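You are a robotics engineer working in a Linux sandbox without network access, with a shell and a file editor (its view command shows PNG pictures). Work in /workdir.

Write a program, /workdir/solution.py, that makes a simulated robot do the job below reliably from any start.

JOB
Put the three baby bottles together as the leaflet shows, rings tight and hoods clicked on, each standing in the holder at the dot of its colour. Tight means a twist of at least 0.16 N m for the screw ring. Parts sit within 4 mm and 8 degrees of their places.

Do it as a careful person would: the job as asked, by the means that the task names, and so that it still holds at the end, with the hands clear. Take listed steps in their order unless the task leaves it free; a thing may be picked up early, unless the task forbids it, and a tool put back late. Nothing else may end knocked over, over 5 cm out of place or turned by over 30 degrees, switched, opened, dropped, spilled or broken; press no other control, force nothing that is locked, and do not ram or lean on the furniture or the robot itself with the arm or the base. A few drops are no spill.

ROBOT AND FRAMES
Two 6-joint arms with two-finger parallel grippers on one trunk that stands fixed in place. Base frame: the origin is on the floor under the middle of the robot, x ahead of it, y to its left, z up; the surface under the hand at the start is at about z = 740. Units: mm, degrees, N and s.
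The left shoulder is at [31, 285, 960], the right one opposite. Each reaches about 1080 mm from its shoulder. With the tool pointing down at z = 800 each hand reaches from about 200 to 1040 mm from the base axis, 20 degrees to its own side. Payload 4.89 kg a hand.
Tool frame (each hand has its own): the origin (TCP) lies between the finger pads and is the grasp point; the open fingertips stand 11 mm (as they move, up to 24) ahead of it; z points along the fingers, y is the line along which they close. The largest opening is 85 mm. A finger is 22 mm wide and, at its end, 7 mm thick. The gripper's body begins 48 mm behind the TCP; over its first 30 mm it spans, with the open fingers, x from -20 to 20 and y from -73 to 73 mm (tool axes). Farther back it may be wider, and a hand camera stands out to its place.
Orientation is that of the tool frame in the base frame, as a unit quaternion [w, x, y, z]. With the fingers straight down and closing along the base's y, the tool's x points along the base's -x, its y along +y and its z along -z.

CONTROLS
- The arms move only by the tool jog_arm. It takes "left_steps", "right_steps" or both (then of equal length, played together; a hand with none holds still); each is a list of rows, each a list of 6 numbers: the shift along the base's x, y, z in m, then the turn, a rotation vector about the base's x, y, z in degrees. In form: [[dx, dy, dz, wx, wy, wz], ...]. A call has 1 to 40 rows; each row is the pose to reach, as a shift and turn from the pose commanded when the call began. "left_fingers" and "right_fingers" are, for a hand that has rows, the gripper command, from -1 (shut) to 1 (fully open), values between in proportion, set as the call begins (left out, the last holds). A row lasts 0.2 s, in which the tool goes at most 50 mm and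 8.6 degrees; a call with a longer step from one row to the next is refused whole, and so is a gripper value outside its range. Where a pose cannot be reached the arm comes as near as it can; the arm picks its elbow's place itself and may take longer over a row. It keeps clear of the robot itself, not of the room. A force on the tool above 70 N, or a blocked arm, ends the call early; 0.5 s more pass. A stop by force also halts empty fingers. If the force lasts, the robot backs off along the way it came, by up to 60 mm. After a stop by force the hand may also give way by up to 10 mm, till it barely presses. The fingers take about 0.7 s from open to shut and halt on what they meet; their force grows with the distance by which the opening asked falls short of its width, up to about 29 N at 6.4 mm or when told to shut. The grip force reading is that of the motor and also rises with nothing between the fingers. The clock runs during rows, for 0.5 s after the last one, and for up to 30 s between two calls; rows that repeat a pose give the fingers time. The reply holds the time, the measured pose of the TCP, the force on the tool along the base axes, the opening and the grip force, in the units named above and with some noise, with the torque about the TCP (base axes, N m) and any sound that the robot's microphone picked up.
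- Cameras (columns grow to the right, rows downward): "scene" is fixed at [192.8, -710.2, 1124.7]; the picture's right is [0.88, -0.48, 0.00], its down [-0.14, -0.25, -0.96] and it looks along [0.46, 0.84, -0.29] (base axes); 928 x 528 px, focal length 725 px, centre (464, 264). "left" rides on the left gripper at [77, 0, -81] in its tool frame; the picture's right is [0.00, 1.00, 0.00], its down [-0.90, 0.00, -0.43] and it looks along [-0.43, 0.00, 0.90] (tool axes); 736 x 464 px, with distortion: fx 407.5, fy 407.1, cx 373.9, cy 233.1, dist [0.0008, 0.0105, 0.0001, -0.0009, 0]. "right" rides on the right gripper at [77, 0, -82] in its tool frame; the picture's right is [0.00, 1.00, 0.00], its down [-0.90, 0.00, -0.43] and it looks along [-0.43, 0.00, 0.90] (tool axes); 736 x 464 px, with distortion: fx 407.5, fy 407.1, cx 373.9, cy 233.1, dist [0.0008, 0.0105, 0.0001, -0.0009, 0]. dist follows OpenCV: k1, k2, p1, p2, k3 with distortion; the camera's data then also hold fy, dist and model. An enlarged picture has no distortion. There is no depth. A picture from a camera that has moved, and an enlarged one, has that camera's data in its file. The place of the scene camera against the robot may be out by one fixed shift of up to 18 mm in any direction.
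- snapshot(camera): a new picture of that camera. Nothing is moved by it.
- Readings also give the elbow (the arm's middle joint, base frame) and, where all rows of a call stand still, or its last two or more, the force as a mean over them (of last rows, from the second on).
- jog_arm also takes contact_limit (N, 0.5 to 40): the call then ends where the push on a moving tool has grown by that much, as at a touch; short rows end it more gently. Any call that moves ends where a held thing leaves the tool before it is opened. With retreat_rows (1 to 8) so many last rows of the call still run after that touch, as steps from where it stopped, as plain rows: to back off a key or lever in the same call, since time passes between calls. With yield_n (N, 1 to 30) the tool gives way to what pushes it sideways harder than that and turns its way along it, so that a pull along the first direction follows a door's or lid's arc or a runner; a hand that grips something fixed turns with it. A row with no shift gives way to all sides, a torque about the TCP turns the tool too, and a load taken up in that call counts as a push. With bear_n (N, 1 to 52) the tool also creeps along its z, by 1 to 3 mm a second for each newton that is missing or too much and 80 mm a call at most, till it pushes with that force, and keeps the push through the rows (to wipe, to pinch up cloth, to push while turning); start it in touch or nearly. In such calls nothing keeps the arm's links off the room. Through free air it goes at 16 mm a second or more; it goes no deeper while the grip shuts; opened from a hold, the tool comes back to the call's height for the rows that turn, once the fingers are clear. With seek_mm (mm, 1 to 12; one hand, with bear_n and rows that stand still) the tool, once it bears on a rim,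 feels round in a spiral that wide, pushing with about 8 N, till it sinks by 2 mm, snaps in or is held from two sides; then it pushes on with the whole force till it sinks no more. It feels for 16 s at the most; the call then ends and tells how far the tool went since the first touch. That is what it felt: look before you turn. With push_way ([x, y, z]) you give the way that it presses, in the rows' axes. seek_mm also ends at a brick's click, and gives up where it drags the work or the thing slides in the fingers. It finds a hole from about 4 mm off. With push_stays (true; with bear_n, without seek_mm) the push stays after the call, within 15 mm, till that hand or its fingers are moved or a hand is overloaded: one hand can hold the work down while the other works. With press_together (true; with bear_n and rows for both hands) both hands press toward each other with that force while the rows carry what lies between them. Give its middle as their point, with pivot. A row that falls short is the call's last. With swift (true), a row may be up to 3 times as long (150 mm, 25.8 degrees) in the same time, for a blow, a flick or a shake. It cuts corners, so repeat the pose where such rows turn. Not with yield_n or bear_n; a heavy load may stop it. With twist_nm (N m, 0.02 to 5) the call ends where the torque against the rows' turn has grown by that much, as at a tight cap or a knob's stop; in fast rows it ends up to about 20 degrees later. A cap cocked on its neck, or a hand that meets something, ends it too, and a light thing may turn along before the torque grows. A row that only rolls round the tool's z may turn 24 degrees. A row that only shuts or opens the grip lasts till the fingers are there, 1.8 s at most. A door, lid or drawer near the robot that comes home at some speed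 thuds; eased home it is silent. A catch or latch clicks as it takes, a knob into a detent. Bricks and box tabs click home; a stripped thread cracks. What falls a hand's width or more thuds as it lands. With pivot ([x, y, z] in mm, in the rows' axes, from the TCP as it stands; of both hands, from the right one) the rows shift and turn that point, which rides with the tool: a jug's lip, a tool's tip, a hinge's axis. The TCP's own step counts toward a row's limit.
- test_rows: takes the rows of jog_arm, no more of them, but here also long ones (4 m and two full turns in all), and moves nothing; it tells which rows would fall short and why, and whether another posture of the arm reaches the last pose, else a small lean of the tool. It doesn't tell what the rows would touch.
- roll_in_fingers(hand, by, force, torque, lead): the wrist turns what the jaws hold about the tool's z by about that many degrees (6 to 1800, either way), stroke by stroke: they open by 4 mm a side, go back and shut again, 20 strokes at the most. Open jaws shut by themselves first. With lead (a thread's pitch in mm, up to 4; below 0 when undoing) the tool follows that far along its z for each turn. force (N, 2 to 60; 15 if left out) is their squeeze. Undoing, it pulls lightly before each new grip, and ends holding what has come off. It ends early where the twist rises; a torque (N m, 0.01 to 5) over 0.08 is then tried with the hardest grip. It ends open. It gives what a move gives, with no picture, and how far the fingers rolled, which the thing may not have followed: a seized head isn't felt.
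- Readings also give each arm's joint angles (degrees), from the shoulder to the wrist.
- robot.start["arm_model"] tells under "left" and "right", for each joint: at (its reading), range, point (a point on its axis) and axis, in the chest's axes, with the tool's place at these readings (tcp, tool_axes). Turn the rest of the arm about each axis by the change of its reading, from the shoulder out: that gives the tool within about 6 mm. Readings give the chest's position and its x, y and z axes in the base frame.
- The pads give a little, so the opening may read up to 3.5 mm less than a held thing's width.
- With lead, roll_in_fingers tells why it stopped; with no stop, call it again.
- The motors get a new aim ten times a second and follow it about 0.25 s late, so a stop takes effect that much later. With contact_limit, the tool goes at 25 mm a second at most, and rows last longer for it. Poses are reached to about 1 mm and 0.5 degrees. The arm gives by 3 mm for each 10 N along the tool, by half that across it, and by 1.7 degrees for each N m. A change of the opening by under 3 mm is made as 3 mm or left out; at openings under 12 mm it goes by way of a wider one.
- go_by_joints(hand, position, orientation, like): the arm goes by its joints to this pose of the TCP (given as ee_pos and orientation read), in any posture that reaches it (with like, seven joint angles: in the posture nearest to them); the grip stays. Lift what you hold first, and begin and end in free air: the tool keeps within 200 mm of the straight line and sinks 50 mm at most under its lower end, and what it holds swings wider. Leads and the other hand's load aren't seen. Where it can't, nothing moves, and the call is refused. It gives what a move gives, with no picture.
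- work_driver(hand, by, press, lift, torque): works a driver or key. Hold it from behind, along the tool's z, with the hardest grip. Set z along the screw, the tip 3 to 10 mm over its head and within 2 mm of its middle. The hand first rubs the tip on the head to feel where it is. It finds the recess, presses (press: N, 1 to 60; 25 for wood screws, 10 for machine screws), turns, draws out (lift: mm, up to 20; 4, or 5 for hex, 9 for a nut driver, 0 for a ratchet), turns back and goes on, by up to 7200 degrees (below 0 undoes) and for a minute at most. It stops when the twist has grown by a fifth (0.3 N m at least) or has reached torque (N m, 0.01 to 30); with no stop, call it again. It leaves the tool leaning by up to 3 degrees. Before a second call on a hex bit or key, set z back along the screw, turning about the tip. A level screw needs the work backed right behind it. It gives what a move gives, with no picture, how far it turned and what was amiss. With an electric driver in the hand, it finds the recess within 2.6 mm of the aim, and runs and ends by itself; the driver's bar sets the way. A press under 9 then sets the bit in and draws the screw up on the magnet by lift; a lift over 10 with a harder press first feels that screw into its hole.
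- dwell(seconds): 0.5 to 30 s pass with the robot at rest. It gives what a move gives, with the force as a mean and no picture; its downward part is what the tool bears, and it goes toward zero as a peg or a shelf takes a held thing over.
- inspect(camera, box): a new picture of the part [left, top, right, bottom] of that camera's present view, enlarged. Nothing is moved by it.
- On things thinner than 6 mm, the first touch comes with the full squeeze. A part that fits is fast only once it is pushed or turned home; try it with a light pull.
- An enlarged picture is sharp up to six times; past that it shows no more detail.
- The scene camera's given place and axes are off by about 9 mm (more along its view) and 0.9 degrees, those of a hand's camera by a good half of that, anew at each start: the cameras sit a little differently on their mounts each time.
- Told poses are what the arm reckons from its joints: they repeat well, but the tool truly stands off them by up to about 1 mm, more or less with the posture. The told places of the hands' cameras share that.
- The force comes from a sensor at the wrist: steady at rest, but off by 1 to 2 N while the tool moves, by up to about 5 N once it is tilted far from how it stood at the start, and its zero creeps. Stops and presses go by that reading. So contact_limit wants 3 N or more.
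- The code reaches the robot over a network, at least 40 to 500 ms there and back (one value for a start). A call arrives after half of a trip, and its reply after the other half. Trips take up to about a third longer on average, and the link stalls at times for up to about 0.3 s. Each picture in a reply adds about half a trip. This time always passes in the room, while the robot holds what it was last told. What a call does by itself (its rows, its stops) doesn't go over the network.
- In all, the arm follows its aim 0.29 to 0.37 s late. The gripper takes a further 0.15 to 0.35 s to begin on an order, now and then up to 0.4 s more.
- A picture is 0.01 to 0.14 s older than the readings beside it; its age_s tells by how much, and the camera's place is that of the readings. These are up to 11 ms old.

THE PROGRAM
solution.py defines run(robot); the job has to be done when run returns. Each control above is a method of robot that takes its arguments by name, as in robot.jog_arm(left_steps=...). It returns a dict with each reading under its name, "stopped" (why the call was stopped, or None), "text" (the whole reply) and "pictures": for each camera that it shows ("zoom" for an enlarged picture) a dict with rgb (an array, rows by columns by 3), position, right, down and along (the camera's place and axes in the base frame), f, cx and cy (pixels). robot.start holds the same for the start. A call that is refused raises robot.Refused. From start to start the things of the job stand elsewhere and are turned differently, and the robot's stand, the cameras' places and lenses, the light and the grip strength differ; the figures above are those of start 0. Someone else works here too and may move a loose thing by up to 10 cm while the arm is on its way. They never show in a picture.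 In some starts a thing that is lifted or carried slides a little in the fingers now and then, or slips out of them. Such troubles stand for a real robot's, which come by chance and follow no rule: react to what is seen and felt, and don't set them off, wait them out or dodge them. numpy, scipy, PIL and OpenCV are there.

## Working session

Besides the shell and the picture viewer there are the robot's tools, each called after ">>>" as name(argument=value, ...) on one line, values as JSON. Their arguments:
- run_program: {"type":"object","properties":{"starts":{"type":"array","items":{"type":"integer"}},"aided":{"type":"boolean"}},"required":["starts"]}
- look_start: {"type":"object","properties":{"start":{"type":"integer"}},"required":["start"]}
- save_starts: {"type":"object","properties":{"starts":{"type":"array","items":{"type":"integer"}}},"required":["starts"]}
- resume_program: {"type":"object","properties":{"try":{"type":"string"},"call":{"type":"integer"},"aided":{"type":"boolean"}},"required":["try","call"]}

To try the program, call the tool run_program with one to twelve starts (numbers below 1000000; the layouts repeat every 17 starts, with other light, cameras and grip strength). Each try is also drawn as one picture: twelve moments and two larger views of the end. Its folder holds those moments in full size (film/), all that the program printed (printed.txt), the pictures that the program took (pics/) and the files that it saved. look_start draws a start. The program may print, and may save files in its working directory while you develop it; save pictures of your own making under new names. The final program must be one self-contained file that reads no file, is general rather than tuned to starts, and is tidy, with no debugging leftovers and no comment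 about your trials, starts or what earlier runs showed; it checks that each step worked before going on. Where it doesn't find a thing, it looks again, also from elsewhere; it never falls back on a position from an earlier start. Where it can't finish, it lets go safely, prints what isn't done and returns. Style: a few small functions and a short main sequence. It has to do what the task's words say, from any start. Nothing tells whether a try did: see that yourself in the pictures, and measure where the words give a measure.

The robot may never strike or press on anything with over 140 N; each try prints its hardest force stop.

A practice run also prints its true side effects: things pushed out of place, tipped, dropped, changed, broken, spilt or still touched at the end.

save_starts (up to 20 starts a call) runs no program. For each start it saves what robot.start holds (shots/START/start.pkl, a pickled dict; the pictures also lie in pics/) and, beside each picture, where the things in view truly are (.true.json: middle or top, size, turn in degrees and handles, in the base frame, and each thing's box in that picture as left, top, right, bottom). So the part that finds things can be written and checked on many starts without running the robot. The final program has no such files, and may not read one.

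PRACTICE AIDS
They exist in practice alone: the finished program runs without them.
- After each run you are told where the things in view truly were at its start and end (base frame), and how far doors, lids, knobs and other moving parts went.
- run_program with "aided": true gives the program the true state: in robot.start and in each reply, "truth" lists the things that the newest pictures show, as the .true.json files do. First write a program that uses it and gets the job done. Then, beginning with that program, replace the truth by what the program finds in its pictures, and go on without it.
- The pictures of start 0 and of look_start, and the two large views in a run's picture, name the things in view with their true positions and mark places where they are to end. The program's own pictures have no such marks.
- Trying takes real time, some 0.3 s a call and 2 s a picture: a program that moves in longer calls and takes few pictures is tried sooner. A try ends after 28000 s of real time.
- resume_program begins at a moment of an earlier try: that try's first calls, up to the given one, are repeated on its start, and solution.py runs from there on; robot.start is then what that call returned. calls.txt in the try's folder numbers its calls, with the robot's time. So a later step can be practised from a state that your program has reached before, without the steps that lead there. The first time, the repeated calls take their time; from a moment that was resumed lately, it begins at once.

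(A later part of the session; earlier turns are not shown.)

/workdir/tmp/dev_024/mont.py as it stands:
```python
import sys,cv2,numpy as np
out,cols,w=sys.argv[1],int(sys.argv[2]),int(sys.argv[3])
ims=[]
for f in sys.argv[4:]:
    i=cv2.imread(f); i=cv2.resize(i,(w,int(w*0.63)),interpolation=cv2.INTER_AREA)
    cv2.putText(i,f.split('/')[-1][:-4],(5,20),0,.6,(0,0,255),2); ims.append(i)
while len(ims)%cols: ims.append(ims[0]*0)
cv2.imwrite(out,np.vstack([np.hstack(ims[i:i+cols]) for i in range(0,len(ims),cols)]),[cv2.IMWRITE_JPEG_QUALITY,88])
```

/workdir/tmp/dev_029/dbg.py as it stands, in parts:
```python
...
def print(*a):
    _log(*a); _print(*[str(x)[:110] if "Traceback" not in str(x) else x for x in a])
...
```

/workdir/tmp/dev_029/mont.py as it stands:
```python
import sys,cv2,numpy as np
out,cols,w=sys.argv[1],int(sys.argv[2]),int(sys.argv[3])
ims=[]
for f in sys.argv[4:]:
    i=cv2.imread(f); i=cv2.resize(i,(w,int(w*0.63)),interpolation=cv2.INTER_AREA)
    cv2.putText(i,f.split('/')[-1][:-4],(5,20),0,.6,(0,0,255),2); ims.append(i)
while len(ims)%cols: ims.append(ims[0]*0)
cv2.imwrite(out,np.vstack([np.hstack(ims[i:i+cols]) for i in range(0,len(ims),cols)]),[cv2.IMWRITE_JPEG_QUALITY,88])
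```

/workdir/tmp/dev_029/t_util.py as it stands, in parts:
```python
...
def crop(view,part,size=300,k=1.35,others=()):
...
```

```bash
cd /workdir; cat dev/p5_robot.py; cat dev/p0_head.py | sed -n 1,140p
```

```text
# ---------------------------------------------------------------- moving and looking

CRUISE_Z = 880
REST = {hand: Pose(np.array([430.0, 1.07 * SHOULDERS[hand][1], 1060.0]), DOWN) for hand in HANDS}


class Arm:
    """One arm with its gripper and camera."""

    def __init__(self, cell, hand):
        self.cell, self.room, self.hand = cell, cell.room, hand
        self.aim, self.gap = self.pose, self.reading("finger_gap")
        self.held = self.grip = self.way_out = None
        self.mount, self.white, self.sightings = np.zeros(6), np.zeros(2), []
        self.lens = View(cell.readings["pictures"][hand], self.pose)

    def reading(self, name):
        return np.array(self.cell.readings[f"{self.hand}_{name}"], float)[()]

    @property
    def pose(self):
        return Pose(self.reading("ee_pos"), Rotation.from_quat(np.roll(self.reading("orientation"), -1)).as_matrix())

    @property
    def other(self):
        return self.cell.arms[HANDS[1 - HANDS.index(self.hand)]]

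    @property
    def at_work(self):
        return self.error(REST[self.hand]) > 10

    def jog(self, poses, **options):
        """Go through the poses; tells why the move was stopped, if it was."""
        for first in range(0, len(poses), 22):
            rows = [[*(position - self.aim.position) / 1000,
                     *Rotation.from_matrix(rotation @ self.aim.rotation.T).as_rotvec(degrees=True)]
                    for position, rotation in poses[first:first + 22]]
            reply = self.cell.call("jog_arm", **{f"{self.hand}_steps": np.array(rows).tolist()}, **options)
            self.aim = poses[first:first + 22][-1]
            if reply["stopped"] or self.error(self.aim) > 2.5:
                self.aim = self.pose
            if reply["stopped"]:
                self.held = None if "left the tool" in reply["stopped"] else self.held
                return reply["stopped"]
        return None

    def error(self, goal):
        return max(np.linalg.norm(self.pose.position - goal.position), 1.75 * self.pose.angle_to(goal))

    def give_up(self, goal):
        self.room.not_reached[self.hand].append(goal)
        raise NoWay(f"the {self.hand} arm cannot get to a pose")

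    def fingers(self, gap):
        self.jog([self.aim], **{f"{self.hand}_fingers": float(gap / 42.5 - 1)})
        self.gap = max(gap, self.reading("finger_gap"))

    def slide(self, goal, step=40.0):
        """Go straight to a pose through free air; slowly with a load, so that it does not roll far if it slips."""
        step = min(step, 16) if self.held else step
        for _ in range(3):
            stopped = self.jog(between(self.hand, self.aim, goal, step) + [goal])
            if stopped:
                raise Trouble(f"the {self.hand} arm was {stopped}")
            if self.error(goal) < 2.5:
                return
        self.give_up(goal)

    def clearance(self, poses):
        others = arm_shape(self.other.hand, [self.other.aim], self.other.gap)
        return clearance(self.room, self.hand, poses, self.gap, self.held, others=others)

    def lifted(self, pose, rise, pull):
        """The pose raised until hand and load are over the standing bottles, and drawn toward the shoulder."""
        points = np.vstack([gripper_shape(round(self.gap))[0]] + ([self.held.surface()] if self.held else []))
        lowest = pose.position[2] + (points @ pose.rotation[2]).min()
        inward = heading(bearing(SHOULDERS[self.hand] - pose.position))
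        return pose.shifted(max(0, CRUISE_Z + rise - lowest) * UP + pull * inward)

    def route(self, start, goal):
        """Stops on a free way: up, across and down. A tight place is left straight upward."""
        tight = min(2, self.clearance([start]) - 1)
        for rise, pull_start, pull_goal in itertools.product((0, 45, 100, 170), (0, 100), (0, 100)):
            stops = [start, self.lifted(start, rise, pull_start), self.lifted(goal, rise, pull_goal), goal]
            up, across, down = (between(self.hand, a, b, step=20) for a, b in zip(stops, stops[1:]))
            up, least = [pose for pose in up if posture(self.hand, pose)] or up, 2 if pull_start else tight
            if self.clearance(across) > 10 and self.clearance(up) >= least and self.clearance(down) > 2:
                return stops[1:]
        return None

    def travel(self, goal):
        """Go to a pose by way of the free air over the things."""
        if self.way_out:
            self.withdraw()
        stops = self.route(self.aim, goal)
        for via in (Pose(REST[self.hand].position + shift, DOWN) for shift in ([100, 0, 0], [0, 0, 0])):
            if stops is None:
                there, onward = self.route(self.aim, via), self.route(via, goal)
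                stops = there + onward if there and onward else None
        if stops is None:
            self.give_up(goal)
        for stop in stops:
            if stop is goal or not np.allclose(np.c_[stop], np.c_[self.aim], atol=0.01):
                self.slide(stop)

    def approach(self, goal, way, near, beyond=0, touch=7.0):
        """Come to a pose along a way, gently from `near` before it; tells how far short a touch stopped it, if any."""
        before, self.way_out = goal.shifted(-near * way), goal.backed(STAND_OFF)
        self.slide(before, step=20)
        miss = before.position - self.pose.position
        goal = goal.shifted(np.clip(miss - (miss @ way) * way, -1, 1))
        marks = np.r_[np.arange(near - 4, 7, -4), np.linspace(min(7, near - 1), -beyond, max(7, 5 + beyond // 2))]
        stopped = self.jog([goal.shifted(-mark * way) for mark in marks], contact_limit=touch)
        if stopped and "as much as was asked" not in stopped:
            raise Trouble(f"the {self.hand} arm was {stopped}")
        short = (goal.position - self.pose.position) @ way
        if not stopped and short + beyond > 4:
            self.give_up(goal)
        return short if stopped else None

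    def withdraw(self):
        """Back out from among the things, along the tool."""
        self.aim, way_out, self.way_out = self.pose, self.way_out, None
        depth = (self.aim.position - way_out.position) @ self.aim.rotation[:, 2]
        self.slide(self.aim.backed(20), step=8)
        self.slide(self.aim.backed(np.clip(depth, 20, STAND_OFF) - 20))

    def reach(self, goal, near):
        """Bring the open fingers round a thing."""
        if (self.approach(goal, goal.rotation[:, 2], near) or 0) > 2.5:
            raise Trouble(f"the {self.hand} fingers met something on their way")

    def grasp(self, part, width):
        self.fingers(0)
        if abs(self.gap + (6 if part.kind == "teat" else 1) - width) > 8:
            raise Trouble(f"the fingers missed the {part}")

    def let_go(self, opening):
        self.fingers(opening)
        self.held = None
        self.withdraw()

    def view(self, part=None):
        """A new picture of this hand's camera, enlarged round the part if one is given."""
        if part is None:
            picture = self.cell.call("snapshot", camera=self.hand)["pictures"][self.hand]
        else:
            part = self.lens.tool.carry(self.pose.take(part))
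            half = max(40, (part.size + 22) / self.lens.grain(part))
            limit = np.array(self.lens.light.shape[::-1]) - 1
            half = np.minimum(half * limit / limit[1], limit / 2)
            centre = np.clip(self.lens.project(part.middle), half, limit - half)
            box = np.r_[centre - half, centre + half].round().astype(int).tolist()
            picture = self.cell.call("inspect", camera=self.hand, box=box)["pictures"]["zoom"]
        view = View(picture, self.pose, self.mount, self.white)
        view.block_fingers(self.reading("finger_gap"))
        if self.held:
            view.block(self.pose.carry(self.held).surface())
        return view


class Cell:
    """The robot with its newest readings, and the room as it knows it."""

    def __init__(self, robot):
        self.robot, self.readings, self.room, self.sounds = robot, dict(robot.start), Room(), ""
        self.arms = {hand: Arm(self, hand) for hand in HANDS}

    def call(self, control, **arguments):
        try:
            reply = getattr(self.robot, control)(**arguments)
        except self.robot.Refused as refusal:
            raise Trouble(f"{control} was refused: {refusal}") from refusal
        self.readings.update(reply)
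        self.sounds += " ".join(line for line in reply["text"].splitlines() if line.startswith("heard"))
        return reply

    def use(self, hand, gap=85):
        """The arm to work with, its fingers opened if they are empty, and the other arm out of the way."""
        arm = self.arms[hand]
        if arm.other.at_work:
            arm.other.travel(REST[arm.other.hand])
        if not arm.held and abs(arm.gap - gap) > 3:
            arm.fingers(gap)
        return arm

    def view_from(self, hand, pose, part=None):
        arm = self.use(hand)
        arm.travel(pose)
        return arm.view(part)
"""Assemble three baby bottles in their holder: bottles, vents, teats, screw rings, hoods.

Lengths are in mm and angles in degrees. A pose is a position and a rotation matrix in the base frame.
"""
import itertools
from collections import Counter, namedtuple
from contextlib import suppress
from dataclasses import dataclass, field, replace
from functools import lru_cache

import cv2
import numpy as np
from scipy.optimize import least_squares
from scipy.spatial.distance import cdist
from scipy.spatial.transform import Rotation

UP = np.array([0.0, 0.0, 1.0])
DOWN = np.diag([-1.0, 1.0, -1.0])
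TABLE_Z, MAT_Z, PLATE_Z = 740.0, 750.0, 756.0
COLOURS = ("teal", "yellow", "pink")
HANDS = ("left", "right")

# Every part is round. Its outline is a list of (height over its foot, radius).
OUTLINES = {
    "bottle": [(0, 0), (0, 25.8), (58, 25.8), (58, 24), (85.5, 24), (96, 16), (110, 16), (110, 0)],
    "vent": [(0, 0), (0, 13.3), (14, 13.3), (14, 17), (15.9, 17), (15.9, 9.3), (18.7, 9.3), (20, 8), (20, 0)],
    "teat": [(0, 0), (0, 17), (2.1, 17), (2.1, 12.8), (12.5, 12.6), (15, 11.2), (22.3, 4.9), (27, 4.7),
             (31.6, 5.8), (35, 4.5), (36, 3), (36, 0)],
    "ring": [(0, 19), (0, 24.9), (9.2, 24.9), (9.2, 21.5), (17, 21.5), (18, 20.5), (18, 14.3), (17, 13.4),
             (15.6, 13.4), (15.6, 19), (0, 19)],
    "hood": [(0, 0), (0, 25), (22, 25), (42, 17), (45, 13.4), (45, 0)],
}
SLEEVE_TOP = 58
WHOLE = (-np.inf, np.inf)
# The tilt at which a part rests when it lies on its side.
LYING = {"bottle": 90, "vent": 78, "teat": 110, "ring": 90, "hood": 90}


class Trouble(Exception):
    """A step did not go as planned."""


class NoWay(Trouble):
    """An arm has no free way to its goal."""


def unit(v):
    return v / np.maximum(np.linalg.norm(v, axis=-1, keepdims=True), 1e-9)


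def turn(axis, degrees):
    return Rotation.from_rotvec(np.multiply(axis, degrees), degrees=True).as_matrix()


def heading(degrees):
    return np.array([np.cos(np.radians(degrees)), np.sin(np.radians(degrees)), 0.0])


def bearing(v):
    return np.degrees(np.arctan2(v[1], v[0]))


def angle_between(a, b):
    return np.degrees(np.arccos(np.clip(unit(a) @ unit(b), -1, 1)))


def wrap(degrees):
    return (degrees + 180) % 360 - 180


def swing(axis):
    """The shortest rotation that takes the vertical to this axis."""
    side = np.cross(UP, axis)
    return turn(unit(side) if np.linalg.norm(side) > 1e-6 else heading(0), angle_between(UP, axis))


@lru_cache(None)
def distance_table(kind):
    """Signed distance to the outline, in half-millimetre cells from 40 mm under the foot on."""
    solid = np.zeros((400, 301), np.uint8)
    outline = np.array(OUTLINES[kind], float)
    for side in (-1, 1):
        corners = np.c_[150 + 2 * side * outline[:, 1], 80 + 2 * outline[:, 0]]
        cv2.fillPoly(solid, [np.round(corners).astype(np.int32)], 1)
    outside, inside = (cv2.distanceTransform(m, cv2.DIST_L2, 0) for m in (1 - solid, solid))
    return (outside - np.maximum(inside - 1, 0))[:, 150:] / 2


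@dataclass(eq=False)
class Part:
    """A part at a pose, how well pictures agree with that, and between which of its heights they can show it."""
    kind: str
    colour: str
    foot: np.ndarray
    axis: np.ndarray = field(default_factory=UP.copy)
    score: float = 0.0
    shows: tuple = WHOLE

    def __str__(self):
        return self.kind if self.kind in ("vent", "teat") else f"{self.colour} {self.kind}"

    @property
    def height(self):
        return max(h for h, _ in OUTLINES[self.kind])

    @property
    def radius(self):
        return max(r for _, r in OUTLINES[self.kind])

    @property
    def middle(self):
        return self.at(self.height / 2)

    @property
    def size(self):
        return np.hypot(self.radius, self.height / 2)

    @property
    def tilt(self):
        return angle_between(self.axis, UP)

    @property
    def tipping(self):
        """From less tilt than this the part falls back onto its foot."""
        return np.degrees(np.arctan2(OUTLINES[self.kind][1][1], self.height / 2))

    def at(self, height):
        return self.foot + height * self.axis

    def moved(self, shift, rotation=np.eye(3), about=0.0):
        return replace(self, foot=rotation @ (self.foot - about) + about + shift, axis=rotation @ self.axis)

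    def surface(self):
        """Points on the circles of the outline."""
        spokes = np.array([heading(a) for a in range(0, 360, 20)]) @ swing(self.axis).T
        return np.vstack([self.at(h) + r * spokes for h, r in OUTLINES[self.kind] if r])

    def distance(self, points):
        offset = points - self.foot
        height = offset @ self.axis
```

```bash
cd /workdir; ls runs/031_start204 | head -20; ls runs/031_start204/pics | wc -l; ls runs/031_start204/pics | awk -F_ '$1>=536 && $1<=546'; grep -n -E '^ *(54[0-9]) ' runs/031_start204/calls.txt | cut -c1-400; ls runs/031_start204/fit_* | wc -l; ls runs/031_start204/fit_* | sed -n 1,200p | tr '\n' ' ' | sed 's#runs/031_start204/##g'
```

```text
calls.txt
film
film.png
fit_0111_001_study.jpg
fit_0111_002_study.jpg
fit_0114_003_refind.jpg
fit_0137_004_refind.jpg
fit_0145_005_study.jpg
fit_0145_006_study.jpg
fit_0148_007_refind.jpg
fit_0170_008_study.jpg
fit_0170_009_study.jpg
fit_0173_010_refind.jpg
fit_0195_011_study.jpg
fit_0195_012_study.jpg
fit_0198_013_refind.jpg
fit_0215_014_refind.jpg
fit_0224_015_study.jpg
fit_0224_016_study.jpg
fit_0227_017_refind.jpg
454
538_zoom.json
538_zoom.png
540:540 1107.3 s jog_arm
541:541 1107.6 s inspect
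542:542 1109.7 s jog_arm
543:543 1111.5 s jog_arm
544:544 1115.5 s jog_arm
545:545 1117.1 s jog_arm
546:546 1118.8 s jog_arm
547:547 1120.4 s jog_arm
548:548 1122.0 s jog_arm
549:549 1125.0 s jog_arm
100
fit_0111_001_study.jpg fit_0111_002_study.jpg fit_0114_003_refind.jpg fit_0137_004_refind.jpg fit_0145_005_study.jpg fit_0145_006_study.jpg fit_0148_007_refind.jpg fit_0170_008_study.jpg fit_0170_009_study.jpg fit_0173_010_refind.jpg fit_0195_011_study.jpg fit_0195_012_study.jpg fit_0198_013_refind.jpg fit_0215_014_refind.jpg fit_0224_015_study.jpg fit_0224_016_study.jpg fit_0227_017_refind.jpg fit_0244_018_refind.jpg fit_0253_019_study.jpg fit_0253_020_study.jpg fit_0256_021_refind.jpg fit_0266_022_refind.jpg fit_0273_023_refind.jpg fit_0281_024_study.jpg fit_0281_025_study.jpg fit_0285_026_refind.jpg fit_0307_027_study.jpg fit_0307_028_study.jpg fit_0310_029_refind.jpg fit_0320_030_refind.jpg fit_0327_031_refind.jpg fit_0335_032_study.jpg fit_0335_033_study.jpg fit_0339_034_refind.jpg fit_0350_035_refind.jpg fit_0357_036_refind.jpg fit_0366_037_study.jpg fit_0366_038_study.jpg fit_0369_039_refind.jpg fit_0379_040_refind.jpg fit_0389_041_refind.jpg fit_0396_042_study.jpg fit_0396_043_study.jpg fit_0399_044_refind.jpg fit_0442_045_study.jpg fit_0442_046_study.jpg fit_0449_047_study.jpg fit_0449_048_study.jpg fit_0481_049_study.jpg fit_0481_050_study.jpg fit_0485_051_refind.jpg fit_0507_052_study.jpg fit_0507_053_study.jpg fit_0510_054_refind.jpg fit_0520_055_refind.jpg fit_0530_056_refind.jpg fit_0537_057_study.jpg fit_0537_058_study.jpg fit_0541_059_refind.jpg fit_0584_060_study.jpg fit_0584_061_study.jpg fit_0616_062_study.jpg fit_0616_063_study.jpg fit_0620_064_refind.jpg fit_0663_065_study.jpg fit_0663_066_study.jpg fit_0695_067_study.jpg fit_0695_068_study.jpg fit_0699_069_refind.jpg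 fit_0742_070_study.jpg fit_0742_071_study.jpg fit_0774_072_study.jpg fit_0774_073_study.jpg fit_0778_074_refind.jpg fit_0821_075_study.jpg fit_0821_076_study.jpg fit_0856_077_study.jpg fit_0856_078_study.jpg fit_0859_079_refind.jpg fit_0869_080_refind.jpg fit_0876_081_refind.jpg fit_0882_082_refind.jpg fit_0889_083_refind.jpg fit_0936_084_study.jpg fit_0936_085_study.jpg fit_0939_086_refind.jpg fit_0949_087_refind.jpg fit_0956_088_refind.jpg fit_0959_089_refind.jpg fit_0966_090_refind.jpg fit_1015_091_study.jpg fit_1015_092_study.jpg fit_1018_093_refind.jpg fit_1028_094_refind.jpg fit_1038_095_refind.jpg fit_1056_096_study.jpg fit_1056_097_study.jpg fit_1059_098_refind.jpg fit_1069_099_refind.jpg fit_1080_100_refind.jpg 
```

```bash
cd /workdir; python dev/mont.py tmp/m.png 3 520 runs/031_start204/fit_0537_057_study.jpg runs/031_start204/fit_0537_058_study.jpg runs/031_start204/fit_0541_059_refind.jpg; sed -n 140,220p dev/p0_head.py; cat dev/p3_room.py
```

```text
        height = offset @ self.axis
        radius = np.sqrt(np.maximum((offset * offset).sum(-1) - height ** 2, 0))
        h, r = np.clip(height, -40, 159), np.minimum(radius, 75)
        table = distance_table(self.kind)
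        return table[(2 * h + 80.5).astype(int), (2 * r + 0.5).astype(int)] + np.hypot(height - h, radius - r)


# ---------------------------------------------------------------- the gripper's shape, in the tool's axes

def fingertip(gap):
    """How far the fingertips stand ahead of the TCP at this opening."""
    return np.sqrt(57.15 ** 2 - (gap / 2 - 4.9) ** 2) - 32.4


def finger_sections(gap):
    """Corners of the cross sections of both fingers, from the tip to the palm."""
    tip, inner = fingertip(gap), gap / 2
    cuts = [(11, inner, inner + 7, tip), (11, inner, inner + 13, tip - 37), (19.5, inner, inner + 32, tip - 50),
            (20, 0, 62 + gap / 8, -66), (20, 0, 62 + gap / 8, -92)]
    finger = np.array([[(x, near, z), (x, far, z), (-x, far, z), (-x, near, z)] for x, near, far, z in cuts])
    return finger, finger * [1, -1, 1]


# ---------------------------------------------------------------- the room

LEAFLET_WIDTH, LEAFLET_HEIGHT, LEAFLET_DEPTH, LEAFLET_LEAN = 420, 265, 205, 30
ELBOW_ROOM, BANK_SLOPE = 210, 67
# The order of the leaflet's steps, and how high each part's foot sits in the finished bottle.
SEATS = {"bottle": 756.0, "vent": 852.0, "teat": 868.0, "ring": 856.0, "hood": 865.0}
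# How much higher a part rests before it is screwed or pressed home, and between which heights it shows on its seat.
PROUD = {"ring": 5.0, "hood": 1.5}
SHOWS = {"bottle": (CUP_DEPTH + 2, SLEEVE_TOP + 1), "vent": (13, np.inf)}
OWN_COLOUR = {"vent": "purple", "teat": "tan"}


def table_map(views, colour, z):
    """The mean and the greatest amount of a colour that the pictures show at each cell of the level z."""
    seen = np.array([view.from_above(view.open, z) for view in views])
    amounts = seen * [view.from_above(tint(view.chroma, colour).astype(np.float32), z) for view in views]
    return (amounts.sum(0) / np.maximum(seen.sum(0), 1)).astype(np.float32), amounts.max(0)


def find_mat(views):
    """Middle, turn and half size of the blue mat."""
    blue = (table_map(views, "blue", MAT_Z)[0] > 0.45).astype(np.uint8)
    blue = cv2.morphologyEx(blue, cv2.MORPH_OPEN, np.ones((9, 9)))
    outlines = cv2.findContours(blue, cv2.RETR_EXTERNAL, cv2.CHAIN_APPROX_SIMPLE)[0]
    if not outlines:
        return None
    middle, size, angle = cv2.minAreaRect(max(outlines, key=cv2.contourArea))
    return np.r_[MAP_CORNER + middle, TABLE_Z], turn(UP, angle), np.r_[np.array(size) / 2 - 2, MAT_Z - TABLE_Z]


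def find_leaflet(views, beyond):
    """Middle and turn of the edge on which the leaflet stands, further ahead than the given x."""
    white, best = table_map(views, "white", TABLE_Z)[0], (0.4, None)
    white[:, :max(0, int(beyond - MAP_CORNER[0]))] = 1
    cells = np.dstack(np.meshgrid(np.arange(-70, 71), np.arange(-250, 251)))
    for angle in np.arange(-12, 12.1, 0.75):
        depth, side = cells @ heading(angle)[:2], abs(cells @ heading(angle + 90)[:2]) - LEAFLET_WIDTH / 2
        strip, front = (abs(depth - 6) < 5) & (side < 25), (abs(depth + 6) < 5) & (side < 0)
        pattern = (strip * -np.sign(side) - front) / front.sum()
        _, match, _, corner = cv2.minMaxLoc(cv2.matchTemplate(white, pattern.astype(np.float32), cv2.TM_CCORR))
        if match > best[0]:
            best = match, (np.r_[MAP_CORNER + corner + (70, 250), TABLE_Z], turn(UP, angle))
    return best[1]


def leaflet_distance(points, foot, rotation):
    """Distance from the leaflet's leaning sheet, its struts and base, and from the wall and its sill behind."""
    depth, side, height = ((points - foot) @ rotation).T
    front, beside = np.c_[-depth, height] @ heading(LEAFLET_LEAN)[:2], abs(side) - LEAFLET_WIDTH / 2
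    sheet = np.max([front, -front - 25, beside, height - LEAFLET_HEIGHT], axis=0)
    struts = np.max([front, beside + 40, height - LEAFLET_HEIGHT], axis=0)
    wall = foot[0] + LEAFLET_DEPTH - points[:, 0]
    sill = np.maximum(wall - 65, abs(points[:, 2] - 1210) - 20)
    return np.min([sheet, struts, np.max([front, beside, height], axis=0), wall, sill], axis=0)


def neighbours_distance(points, middle, rotation, half):
    """Distance from the banks that stand for the other work on the table, beyond both ends of the mat."""
    beyond, height = abs((points - middle) @ rotation[:, half.argmax()]) - half.max(), points[:, 2] - TABLE_Z
    return np.maximum(np.c_[height, ELBOW_ROOM - beyond] @ heading(BANK_SLOPE)[:2], height - LEAFLET_HEIGHT)


class Room:
    """What is known of the table and the things on it."""

    def __init__(self):
        self.holder = self.mat = self.leaflet = self.bare = None
        self.loose = []
        self.built = {colour: [] for colour in COLOURS}
        self.finished = set()
        self.not_reached = {hand: [] for hand in HANDS}

    def map_out(self, views):
        self.mat, self.leaflet = find_mat(views), find_leaflet(views, self.holder.dot[0] + 60)
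        if self.mat is None or self.leaflet is None:
            raise Trouble("the mat or the leaflet is not in the pictures")
        wood = (table_map(views, "wood", TABLE_Z)[1] > 0.5).astype(np.uint8)
        self.bare = cv2.distanceTransform(cv2.morphologyEx(wood, cv2.MORPH_CLOSE, np.ones((5, 5))), cv2.DIST_L2, 3)

    def seat(self, kind, colour):
        """A part where it belongs in the bottle of this colour."""
        height = SEATS[kind] + PROUD.get(kind, 0) * ((kind, colour) not in self.finished)
        foot = self.holder.cup_of(colour) + UP * (height - PLATE_Z)
        return Part(kind, OWN_COLOUR.get(kind, colour), foot, shows=SHOWS.get(kind, WHOLE))

    def fitted(self, without=()):
        return [self.seat(kind, colour) for colour in COLOURS if colour not in without for kind in self.built[colour]]

    def fast(self, colour):
        """Whether the top part of this bottle is screwed or clicked on."""
        return self.built[colour][-1] in PROUD and (self.built[colour][-1], colour) in self.finished

    def lacking(self):
        """Kind and colour of the parts that are neither built in nor known to lie about."""
        needed = Counter((kind, OWN_COLOUR.get(kind, colour)) for kind in SEATS for colour in COLOURS)
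        return list((needed - Counter((part.kind, part.colour) for part in self.loose + self.fitted())).elements())

    def under(self, part):
        """The colours of the bottles on which a part lies."""
        return [colour for colour in COLOURS if np.linalg.norm((part.middle - self.holder.cup_of(colour))[:2]) < 25]

    def lying_on(self, colour):
        return [part for part in self.loose if colour in self.under(part)]

    def off_mat(self, place):
        """How far a place lies outside the mat's edge; below zero on the mat."""
        middle, rotation, half = self.mat
        return box_distance(((place - middle) @ rotation)[..., :2], half[:2])

    def distance(self, points, without=()):
        """Distance of points from all but the given parts and colours' bottles. The table may be neared more."""
        gaps = [points[:, 2] - TABLE_Z + 2.5]
        if self.holder:
            gaps.append(self.holder.distance(points))
        if self.mat and self.leaflet:
            middle, rotation, half = self.mat
            gaps += [box_distance((points - middle) @ rotation, half) + 2.5, leaflet_distance(points, *self.leaflet),
                     neighbours_distance(points, *self.mat)]
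        low, high = points.min(0) - 130, points.max(0) + 130
        gaps += [part.distance(points) for part in self.loose + self.fitted(without)
                 if part not in without and (part.foot > low).all() and (part.foot < high).all()]
        return np.min(gaps, axis=0)

    def free_spots(self, part, radius):
        """Flat places with room for a part, the roomiest and most central first."""
        middle, rotation, half = self.mat
        grid = np.array(list(itertools.product(*(np.arange(-h - 160, h + 160, 20) for h in half[:2]), [0])))
        places = middle + grid @ rotation.T
        places = places[(places[:, :2] > MAP_CORNER + 80).all(1) & (places[:, :2] < MAP_CORNER + MAP_SIZE).all(1)]
        outside, (column, row) = self.off_mat(places), (places[:, :2] - MAP_CORNER).astype(int).T
        places[outside < 0, 2] = MAT_Z
        room = self.side_room(places, part)
        flat = (outside < -radius - 4) | (self.bare[row, column] > radius + 25)
        far = np.linalg.norm(places - (2 * middle + part.foot) / 3, axis=1)
        merit = np.minimum(room - radius, 55) - 0.06 * far - 12 * (outside > 0)
        spots = []
        for index in np.argsort(-merit):
            if flat[index] and room[index] > radius + 18 and all(np.linalg.norm(places[index] - s) > 50 for s in spots):
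                spots.append(places[index])
        return spots

    def side_room(self, places, without):
        """Distance along the table from each place to the nearest thing."""
        rooms = [self.holder.distance(places), ((self.leaflet[0] - places) @ self.leaflet[1])[:, 0]]
        for part in self.loose:
            if part is not without:
                covered = part.distance(places) < 12
                rooms.append(cdist(places[:, :2], part.surface()[:, :2]).min(1) - part.radius * covered)
        return np.min(rooms, axis=0)
```

View /workdir/tmp/m.png

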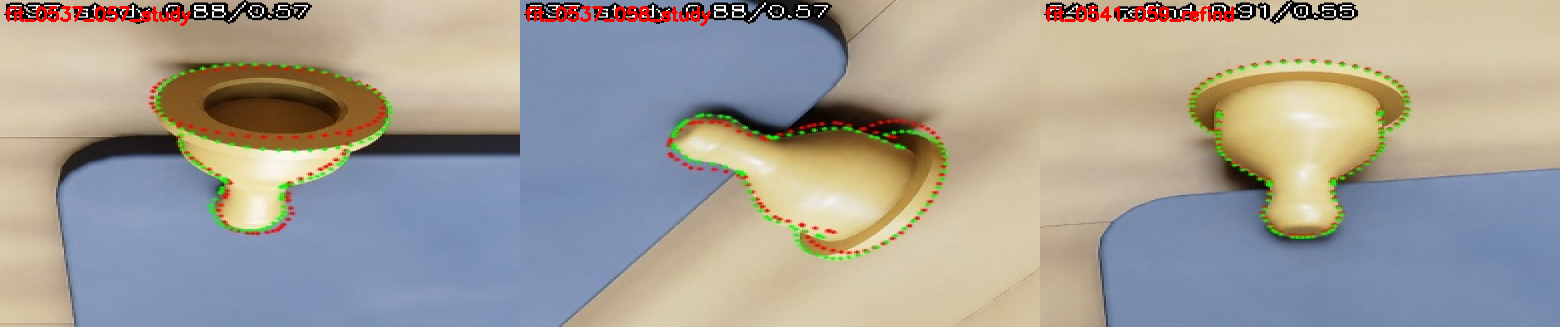

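```bash
cd /workdir; cat dev/t_drop.py | head -70; sed -n 1,60p dev/t_plan.py; grep -n "def box_distance" -A6 dev/*.py | head -12; ls runs/031_start204/pics | head -40 | tr '\n' ' '
```

```text
__name__='x'
exec(open('/workdir/dev/t_plan.py').read())
rng=np.random.default_rng(int(sys.argv[1]))
for kind,tilt in [('teat',110),('vent',78),('vent',180),('ring',180),('hood',90),('hood',112),('hood',180),('bottle',90),('bottle',180)]:
    if len(sys.argv)>3 and kind+str(tilt) not in sys.argv[3:]: continue
    res=[]
    for k in range(int(sys.argv[2])):
        s=int(rng.choice([0,5,6,13,19,20,24,26,28,29])); room=mkroom(s)
        order=list(SEATS); 
        for kk in order[:order.index(kind)]:
            for c in COLOURS: room.built[c].append(kk)
            room.loose=[p for p in room.loose if p.kind!=kk]
        old=[p for p in room.loose if p.kind==kind][0]; room.loose.remove(old); colour=old.colour if old.colour in COLOURS else 'teal'
        while True:
            spot=room.holder.cup_of(colour)+np.r_[rng.uniform(-190,130),rng.uniform(-300,300),0]; spot[2]=MAT_Z if room.off_mat(spot)<0 else TABLE_Z
            part=resting(old,spot,turn(heading(rng.uniform(0,360)),tilt)@UP); sf=part.surface(); sf=sf+[0,0,1]
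            if room.distance(sf).min()>2: break
        near=room.side_room(spot[None],None)[0]-part.size
        room.loose.append(part); t0=time.process_time(); txt=''
        for k in range(4):
            plan=part.tilt==0 and plan_fitting(room,part,colour)
            if plan: break
            mv=plan_move(room,part,lambda p:plan_fitting(room,p,colour))
            if not mv: txt+='NONE(near %.0f)'%near; break
            txt+='L%d>t%.0f '%(mv[0].grip.lean,mv[2].tilt)
            room.loose.remove(part); part=settled(mv[2]); room.loose.append(part)
        res.append(txt+'%.0fs'%(time.process_time()-t0))
    print(kind,tilt,' | '.join(res),flush=True)
exec(open('/workdir/dev/t_util.py').read())
import pickle
found=pickle.load(open('/workdir/tmp/found.pkl','rb')); rooms=pickle.load(open('/workdir/tmp/room.pkl','rb'))
def mkroom(s):
    r=Room(); r.mat,r.leaflet,b,h=rooms[s]; r.bare=b.astype(np.float32); r.holder=Holder(**h)
    r.loose=[]
    for v in found[s]:
        p=Part(**v)
        if p.tilt<10: p=replace(p,axis=UP.copy(),foot=np.r_[p.middle[:2],min((740.,750.),key=lambda z:abs(z-p.foot[2]))])
        r.loose.append(p)
    return r
def g(x): return '%s lean%d h%g op%d m%.0f tilt%.0f'%(x.hand[0],x.grip.lean,x.grip.height,x.opening,x.merit,angle_between(x.pose.rotation[:,2],-UP)) if x.grip else '%s m%.0f'%(x.hand[0],x.merit)
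if __name__=='__main__':
  for s in map(int,sys.argv[1:]):
    room=mkroom(s); print('== start',s,'holder',room.holder.dot,'%.0f'%room.holder.back,room.holder.order)
    for kind in SEATS:
        for colour in COLOURS:
            t0=time.process_time()
            part=min([p for p in room.loose if (p.kind,p.colour)==(kind,OWN_COLOUR.get(kind,colour))],key=lambda p: p.tilt + np.linalg.norm(p.foot - room.holder.cup_of(colour)) / 10)
            txt='%-13s %s t%2.0f '%(part,part.foot.round(),part.tilt)
            for k in range(4):
                plan=part.tilt==0 and plan_fitting(room,part,colour)
                if plan: txt+=' | fit '+g(plan[0])+' -> m%.0f'%plan[1].merit; break
                mv=plan_move(room,part,lambda p:plan_fitting(room,p,colour))
                if not mv: txt+=' | NO PLAN'; break
                txt+=' | move '+g(mv[0])+' -> %s t%.0f m%.0f'%(mv[2].foot.round(),mv[2].tilt,mv[1].merit)
                room.loose.remove(part); part=settled(mv[2]); room.loose.append(part)
            room.loose.remove(part); room.built[colour].append(kind)
            if kind=='ring':
                pl=list(plan_screwing(room,colour)); pf=[p for p in pl if clearance(room,p[0].hand,way_to(p[0].pose),68)>3]
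                txt+=' | screw %d/%d'%(len(pf),len(pl))+(' best %s'%g(max(pf or pl,key=lambda p:p[0].merit)[0]._replace(grip=None)) if pl else '')
            print(txt,'%.1fs'%(time.process_time()-t0))
dev/p2_find.py:36:def box_distance(points, half):
dev/p2_find.py-37-    excess = np.abs(points) - half
dev/p2_find.py-38-    return np.linalg.norm(np.maximum(excess, 0), axis=-1) + np.minimum(excess.max(-1), 0)
dev/p2_find.py-39-
dev/p2_find.py-40-
dev/p2_find.py-41-def find_dots(view):
dev/p2_find.py-42-    """For each colour, the round spots of a dot's size that have more of it than all their surroundings."""
000_left.json 000_left.png 000_right.json 000_right.png 000_scene.json 000_scene.png 006_right.json 006_right.png 010_right.json 010_right.png 014_right.json 014_right.png 017_right.json 017_right.png 021_right.json 021_right.png 025_right.json 025_right.png 028_right.json 028_right.png 035_left.json 035_left.png 039_left.json 039_left.png 042_left.json 042_left.png 046_left.json 046_left.png 050_left.json 050_left.png 054_left.json 054_left.png 060_right.json 060_right.png 064_right.json 064_right.png 068_right.json 068_right.png 071_right.json 071_right.png 
```

```bash
cd /workdir; grep -E '!!|The |END|Not done|All three|snap' runs/031_start216/log.txt runs/031_start207/log.txt | cut -c1-230; tail -22 runs/031_start216/log.txt | cut -c1-200; ls runs/031_start216/film
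```

```text
runs/031_start216/log.txt: 783 1687.2      *  ['heard: snap'] [683.8 224.  933.3] F [-1.1  1.5 25.6]
runs/031_start216/log.txt: 823 1767.2      *  ['heard: snap'] [687.2 137.  933.2] F [-1.9  1.5 26. ]
runs/031_start216/log.txt: 862 1845.5      *  ['heard: snap'] [689.2  50.7 933.3] F [-1.3  1.1 27.5]
runs/031_start216/log.txt: 867 1855.5  All three bottles are put together.
runs/031_start216/log.txt: 867 1855.5  END cpu 88
runs/031_start207/log.txt: 143  275.1    !! take the left fingers met something on their way
runs/031_start207/log.txt: 143  275.1   !! do_step the left fingers met something on their way
runs/031_start207/log.txt: 143  275.1  The yellow bottle, at its bottle: the left fingers met something on their way; looking again.
runs/031_start207/log.txt: 465  947.2   !! do_step the teat does not sit right
runs/031_start207/log.txt: 465  947.2  The yellow bottle, at its teat: the teat does not sit right; looking again.
runs/031_start207/log.txt: 881 1835.3      *  ['heard: snap'] [645.8  98.2 933.1] F [-1.5 -1.7 27.3]
runs/031_start207/log.txt: 922 1915.0      *  ['heard: snap'] [728.8 117.7 933.3] F [-2.2  0.2 26.9]
runs/031_start207/log.txt: 962 1994.4      *  ['heard: snap'] [812.8 137.5 933.3] F [-1.2  0.1 28.4]
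runs/031_start207/log.txt: 967 2004.5  All three bottles are put together.
runs/031_start207/log.txt: 967 2004.5  END cpu 100
 833 1787.7      study <pink hood [821.3 211.4 750.1] t1 s0.99 [err [0.  0.3 0.6] true tilt 0]> snug 0.90
 833 1787.7   = examine <pink hood [821.  211.3 750. ] t0 s0.99 [err [0.  0.3 0.5] true tilt 0]> 
 833 1787.7   take  <pink hood [821.  211.3 750. ] t0 s0.99 [err [0.  0.3 0.5] true tilt 0]> <left h11 lean0 op68 m12 tilt0>
 836 1792.5      seen <pink hood [820.7 211.4 750. ] t0 s1.00 [err [-0.3  0.4  0.5] true tilt 0]> snug 0.86 shift [-0.3  0.1  0. ] 
 839 1801.1      approach left [820.7 211.4 776.1] short None off [ 0.2 -0.2 -0.1] F [-0.2  0.1  0.1]
 840 1803.5      fingers left 0 -> 44.9 29.4 F [0.  0.5 0.7]
 842 1807.5   = take left 
 846 1814.7       H[685.4 137.3 756. ] 1.58 dots 3
 846 1814.7     seen <pink ring [687.1  52.2 856. ] t0 s0.96 [err [0.1 0.2 0. ] true tilt 0]> snug 0.57 shift [-0.6  0.8  0. ] 
 846 1814.7   lower_soft left <pink hood [687.1  52.2 866.5] t0 s0.00 [err [  1.1 -83.8   1. ] true tilt 0]>
 848 1821.8      approach left [687.3  52.2 895.8] short None off [0.  0.  0.1] F [0.3 0.9 1.1]
 849 1821.8        H[685.7 137.5 756. ] 1.61 dots 3
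 852 1828.5      approach left [687.3  52.2 892.8] short None off [ 0.  -0.1 -1.4] F [-0.3  0.3  0.7]
 856 1833.6     seen <pink hood [687.6  52.3 866.5] t0 s0.92 [err [-0.4  0.3  0. ] true tilt 0]> snug 0.68 shift [0.4 0.1 0. ] 
 856 1833.6   press_hood  pink
 857 1836.3      fingers left 0 -> 0.0 22.3 F [-0.2  0.1  0.2]
 861 1843.0      * stopped in row 7 (left hand): the force on the tool changed by as much as was asked; the commanded pose now li [] [688.7  51.3 935.4] F [0.1 0.5 1.4]
 861 1843.0      approach left [688.1  51.5 936. ] short -0.64 off [ 0.6 -0.2 -0.6] F [0.1 0.5 1.4]
 862 1845.5      *  ['heard: snap'] [689.2  50.7 933.3] F [-1.3  1.1 27.5]
 865 1850.5  clear_hands 
 867 1855.5  All three bottles are put together.
 867 1855.5  END cpu 88
00_0s.png
01_48s.png
02_99s.png
03_169s.png
04_274s.png
05_430s.png
06_669s.png
07_875s.png
08_1079s.png
09_1263s.png
10_1560s.png
11_1856s.png
```

View /workdir/runs/031_start216/film/11_1856s.png

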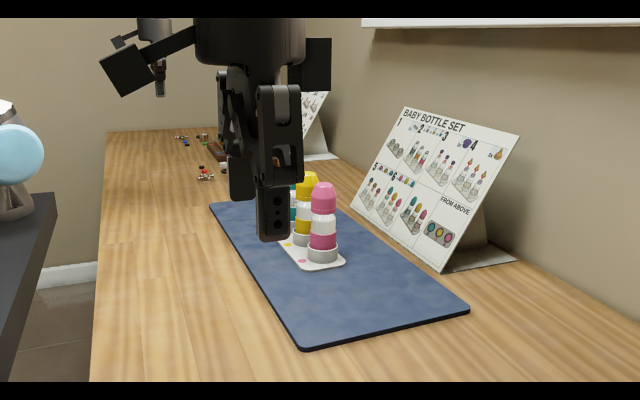

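```bash
cd /workdir; grep -n -E '^ *(1[2-4][0-9]) ' runs/031_start207/log.txt | cut -c1-230 | tail -16; echo; grep -n -E '^ *(44[0-9]|45[0-9]|46[0-9]|49[0-9]|50[0-9]|51[0-9]) ' runs/031_start207/log.txt | grep -v '      <' | cut -c1-220 | head -40
```

```text
46: 129  240.6   examine  <yellow bottle [900.5 461.9 766.6] t90 s0.88 [err [ 1.8 -0.8  0.9] true tilt 90]>
47: 137  258.1      study <yellow bottle [899.8 461.5 767.3] t90 s0.97 [err [ 1.2 -1.   1.1] true tilt 90]> snug 0.60
48: 137  258.1   = examine <yellow bottle [899.8 461.5 767.3] t90 s0.97 [err [ 1.2 -1.   1.1] true tilt 90]> 
49: 137  258.1   plan_move  <yellow bottle [899.8 461.5 767.3] t90 s0.97 [err [ 1.2 -1.   1.1] true tilt 90]> 
50: 137  258.1    plan_move  <yellow bottle [720.5 537.5 765.7] t90 s0.00 [err [-193.6  105.4   -0.3] true tilt 90]> 
51: 137  258.1    = plan_move (<left h38 lean65 op70 m-5 tilt29> <left h38 lean65 op70 m-8 tilt65> <yellow bottle [624.2 214.6 750. ] t0 s0.00 [err [-17.8 117.6  -6. ] true tilt 0]>) 
52: 137  258.1   = plan_move (<left h108 lean-115 op50 m6 tilt29> <left h108 lean-115 op50 m7 tilt25> <yellow bottle [720.5 537.5 765.7] t90 s0.00 [err [-193.6  105.4   -0.3] true tilt 90]>) cpu 2.5
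53: 137  258.1   take  <yellow bottle [899.8 461.5 767.3] t90 s0.97 [err [ 1.2 -1.   1.1] true tilt 90]> <left h108 lean-115 op50 m6 tilt29>
54: 140  266.1      seen <yellow bottle [899.5 461.7 767.3] t90 s0.97 [err [ 0.9 -0.8  1.1] true tilt 90]> snug 0.56 shift [-0.3  0.2  0. ] 
55: 143  275.1      * stopped in row 20 (left hand): the force on the tool changed by as much as was asked; the commanded pose now l [] [997.1 481.7 787. ] F [-0.1 -1.1  1.7]
56: 143  275.1      approach left [997.8 481.5 783.4] short 3.51 off [-0.7  0.2  3.6] F [-0.1 -1.1  1.7]
57: 143  275.1    !! take the left fingers met something on their way
58: 143  275.1   !! do_step the left fingers met something on their way
59: 143  275.1  The yellow bottle, at its bottle: the left fingers met something on their way; looking again.
60: 143  275.1  clear_hands 
61: 149  286.5  survey 

228: 441  899.8   = take right 
229: 445  906.8       H[726.2 117.7 756. ] -256.68 dots 3
230: 445  906.8     seen <vent [727. 118. 852.] t0 s1.00 [err [-0. -1.  0.] true tilt 0]> snug 0.61 shift [0.7 0.3 0. ] 
231: 445  906.8   lower_soft right <teat [727. 118. 868.] t0 s0.00 [err [85. 21.  0.] true tilt 0]>
232: 447  913.4      approach right [727.  117.9 902.3] short None off [-0.  -0.8  0.1] F [-0.1 -0.7  0.3]
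233: 448  913.4        H[725.9 117.7 756. ] -256.69 dots 3
234: 449  915.7      fingers right 27 -> 26.9 0.1 F [-0.1 -0.7  0.3]
235: 451  919.3      approach right [727.  117.9 896.8] short None off [-0.   0.7  0.2] F [ 0.6 -0.1  1.1]
236: 455  924.1     seen <teat [727.1 116.4 868. ] t0 s0.78 [err [-0.9  2.4 -2. ] true tilt 9]> snug 0.33 shift [ 0.2 -1.6  0. ] REJECT
237: 456  926.4     fingers right 0 -> 0.0 28.4 F [ 0.5 -1.2 -0.1]
238: 456  926.4   look_at_seat  <teat [725.9 117.7 868. ] t0 s0.00 [err [-2.1  3.7 -2. ] true tilt 9]>
239: 456  926.4    examine  <teat [725.9 117.7 868. ] t0 s0.00 [err [-2.1  3.7 -2. ] true tilt 9]>
240: 465  947.2       study <teat [728.2 116.3 871. ] t9 s0.88 [err [ 0.8 -0.3  0.8] true tilt 9]> snug 0.74
241: 465  947.2    = examine <teat [728.2 116.3 871. ] t9 s0.88 [err [ 0.8 -0.3  0.8] true tilt 9]> 
242: 465  947.2   = look_at_seat False 
243: 465  947.2   !! do_step the teat does not sit right
244: 465  947.2  The yellow bottle, at its teat: the teat does not sit right; looking again.
245: 465  947.2  clear_hands 
246: 467  953.5  survey 
247: 494  990.6   check_bottle  teal True
248: 494  990.6   check_bottle  yellow False
249: 494  990.6    look_at_seat  <teat [726.2 117.6 868. ] t0 s0.00 [err [-1.8  3.6 -2. ] true tilt 9]>
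250: 494  990.6     examine  <teat [726.2 117.6 868. ] t0 s0.00 [err [-1.8  3.6 -2. ] true tilt 9]>
251: 500 1006.9        study <teat [728.3 116.3 870.9] t8 s0.88 [err [ 0.8 -0.3  0.7] true tilt 9]> snug 0.72
252: 500 1006.9     = examine <teat [728.3 116.3 870.9] t8 s0.88 [err [ 0.8 -0.3  0.7] true tilt 9]> 
253: 500 1006.9    = look_at_seat False 
254: 500 1006.9   check_bottle  pink True
255: 500 1006.9  H[726.2 117.6 756. ] -256.75 [[728.0, 109.0, 767.0]] leaflet [890. 201. 740.]
264: 500 1006.9  built {'teal': ['bottle', 'vent', 'teat'], 'yellow': ['bottle', 'vent'], 'pink': ['bottle', 'vent']}
265: 500 1006.9  do_step  teat yellow
266: 500 1006.9   examine  <teat [728.3 116.3 870.9] t8 s0.88 [err [ 0.8 -0.3  0.7] true tilt 9]>
267: 506 1022.2      study <teat [728.2 116.2 871.1] t9 s0.88 [err [ 0.7 -0.4  0.9] true tilt 9]> snug 0.68
268: 506 1022.2   = examine <teat [728.2 116.2 871.1] t9 s0.88 [err [ 0.7 -0.4  0.9] true tilt 9]> 
269: 506 1022.2   plan_move  <teat [728.2 116.2 871.1] t9 s0.88 [err [ 0.7 -0.4  0.9] true tilt 9]> 
270: 506 1022.2   = plan_move (<left h8 lean0 op43 m11 tilt9> <left h8 lean0 op43 m9 tilt0> <teat [604.2 214.3 750. ] t0 s0.00 [err [ -37.8  117.3 -118. ] true tilt 0]>) 
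271: 506 1022.2   take  <teat [728.2 116.2 871.1] t9 s0.88 [err [ 0.7 -0.4  0.9] true tilt 9]> <left h8 lean0 op43 m11 tilt9>
272: 509 1028.2      seen <teat [727.8 116.3 871.1] t9 s0.71 [err [ 0.4 -0.3  0.9] true tilt 9]> snug 0.59 shift [-0.4  0.1  0. ] 
273: 512 1036.1      approach left [728.7 112.1 900.1] short None off [-0.3 -1.2 -0.6] F [ 0.3 -0.7  0.5]
274: 513 1037.7      fingers left 0 -> 24.0 40.4 F [-0.1 -1.   1.9]
275: 515 1041.5   = take left 
```

```bash
cd /workdir; sed -n 62,125p runs/031_start207/log.txt | grep -v '^ *[0-9]* *[0-9.]*      <' | cut -c1-200 | head -34; sed -n 1,40p dev/t_runs.py
```

```text
 177  324.6   check_bottle  teal True
 177  324.6   check_bottle  yellow ()
 177  324.6   check_bottle  pink ()
 177  324.6  H[726.  117.8 756. ] -256.64 [[728.0, 109.0, 767.0]] leaflet [890. 201. 740.]
 177  324.6  built {'teal': ['bottle'], 'yellow': [], 'pink': []}
 177  324.6  do_step  bottle yellow
 177  324.6   examine  <yellow bottle [969.  469.3 768.9] t91 s0.71 [err [ 0.2 -1.7  2.5] true tilt 90]>
 183  342.0      study <yellow bottle [970.3 470.9 766.3] t90 s0.97 [err [ 1.6 -0.2  1.2] true tilt 90]> snug 0.59
 183  342.0   = examine <yellow bottle [970.3 470.9 766.3] t90 s0.97 [err [ 1.6 -0.2  1.2] true tilt 90]> 
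 183  342.0   plan_move  <yellow bottle [970.3 470.9 766.3] t90 s0.97 [err [ 1.6 -0.2  1.2] true tilt 90]> 
 183  342.0    plan_move  <yellow bottle [720.5 537.5 765.7] t90 s0.00 [err [-263.6   96.4    0.7] true tilt 90]> 
 183  342.0    = plan_move (<left h38 lean65 op70 m-5 tilt29> <left h38 lean65 op70 m-8 tilt65> <yellow bottle [624.2 214.6 750. ] t0 s0.00 [err [-17.8 117.6  -6. ] true tilt 0]>) 
 183  342.0   = plan_move (<left h38 lean-100 op70 m-1 tilt18> <left h38 lean-100 op70 m9 tilt10> <yellow bottle [720.5 537.5 765.7] t90 s0.00 [err [-263.6   96.4    0.7] true tilt 90]>) cpu 2.6
 183  342.0   take  <yellow bottle [970.3 470.9 766.3] t90 s0.97 [err [ 1.6 -0.2  1.2] true tilt 90]> <left h38 lean-100 op70 m-1 tilt18>
 186  349.5      seen <yellow bottle [970.  471.  766.3] t90 s0.97 [err [ 1.3 -0.1  1.2] true tilt 90]> snug 0.58 shift [-0.3  0.   0. ] 
 189  358.0      approach left [1005.6  479.1  774.5] short None off [0.2 0.1 0.2] F [-0.5  0.1 -0.3]
 190  360.3      fingers left 0 -> 51.5 39.2 F [-0.6 -0.1 -0.5]
 192  364.0   = take left 
 192  364.0   put_down left <left h38 lean-100 op70 m9 tilt10> <yellow bottle [720.5 537.5 765.7] t90 s0.00 [err [-244.6   76.4  -90.3] true tilt 90]>
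 197  377.9      * stopped in row 16 (left hand): the force on the tool changed by as much as was asked; the commanded pose now l [] [746.7 563.1 776.1] F [ 0.2 -1.3  0.9]
 197  377.9      approach left [746.5 563.3 774.9] short 1.22 off [ 0.2 -0.2  1.2] F [ 0.2 -1.3  0.9]
 200  382.6   = put_down <yellow bottle [720.5 537.5 765.7] t90 s0.00 [err [ 2.4 -1.6 -0.3] true tilt 90]> 
 200  382.6   examine  <yellow bottle [720.5 537.5 765.7] t90 s0.00 [err [ 2.4 -1.6 -0.3] true tilt 90]>
 208  395.8      study <yellow bottle [718.5 539.8 766.9] t90 s0.98 [err [0.9 0.1 0.6] true tilt 90]> snug 0.59
 208  395.8   = examine <yellow bottle [718.5 539.8 766.9] t90 s0.98 [err [0.9 0.1 0.6] true tilt 90]> 
 208  395.8   plan_move  <yellow bottle [718.5 539.8 766.9] t90 s0.98 [err [0.9 0.1 0.6] true tilt 90]> 
 208  395.8   = plan_move (<left h38 lean65 op70 m-4 tilt29> <left h38 lean65 op70 m-8 tilt65> <yellow bottle [624.2 214.6 750. ] t0 s0.00 [err [-17.8 117.6  -6. ] true tilt 0]>) 
 208  395.8   take  <yellow bottle [718.5 539.8 766.9] t90 s0.98 [err [0.9 0.1 0.6] true tilt 90]> <left h38 lean65 op70 m-4 tilt29>
 212  410.3      seen <yellow bottle [718.5 540.1 766.9] t90 s0.90 [err [0.9 0.4 0.6] true tilt 90]> snug 0.55 shift [-0.   0.3  0. ] 
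 215  418.9      approach left [749.8 567.7 774.3] short None off [ 0.3 -0.1  0.2] F [-0.8  2.2  0.3]
 216  421.0      fingers left 0 -> 51.5 39.7 F [-0.8  2.3  0.4]
 218  424.7   = take left 
 218  424.7   put_down left <left h38 lean65 op70 m-8 tilt65> <yellow bottle [624.2 214.6 750. ] t0 s0.00 [err [-17.8 117.6  -6. ] true tilt 0]>
 224  443.5      * stopped in row 16 (left hand): the force on the tool changed by as much as was asked; the commanded pose now l [] [626.4 222.6 793.3] F [-1.9  4.1 -0.1]
exec(open('/workdir/dev/t_util.py').read())
import re,os
CAMAX=np.array([[0,1,0],[-.9026,0,-.4305],[-.4305,0,.9026]])
def runpics(run):
    calls=[int(l.split()[0]) for l in open(f'/workdir/runs/{run}/calls.txt') if 'inspect' in l or 'snapshot' in l]
    fs=sorted([f for f in glob.glob(f'/workdir/runs/{run}/pics/*.png') if not os.path.basename(f).startswith('000')],key=lambda f:int(os.path.basename(f).split('_')[0]))
    return dict(zip(calls,fs))
def mounts(run):
    t=open(f'/workdir/runs/{run}/log.txt' if os.path.exists(f'/workdir/runs/{run}/log.txt') else f'/workdir/runs/{run}/printed.txt').read()
    m=re.findall(r'mount (\w+) (\[.*?\]) white (\[.*?\])',t)
    if m: return {h:(np.array(eval(a)),np.array(eval(b))/100) for h,a,b in m}
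    m=re.findall(r'mount \[(.*?)\] white \[(.*?)\]',t)
    return {h:(np.array(a.split(),float),np.array(b.split(),float)/100) for h,(a,b) in zip(('right','left'),m)}
def runview(run,call,hand):
    pic=filepic(runpics(run)[call]); R=np.array([pic['right'],pic['down'],pic['along']]).T@CAMAX
    return View(pic,Pose(pic['position']-R@CAMERA,R),*mounts(run)[hand])
```

```bash
cd /workdir; python - <<'E'
from PIL import Image
im=Image.open('runs/031_start216/film.png'); print(im.size)
w,h=im.size
im.crop((0,int(h*0.58),w,h)).save('tmp/m.png')
E
```

```text
(1280, 1000)
```

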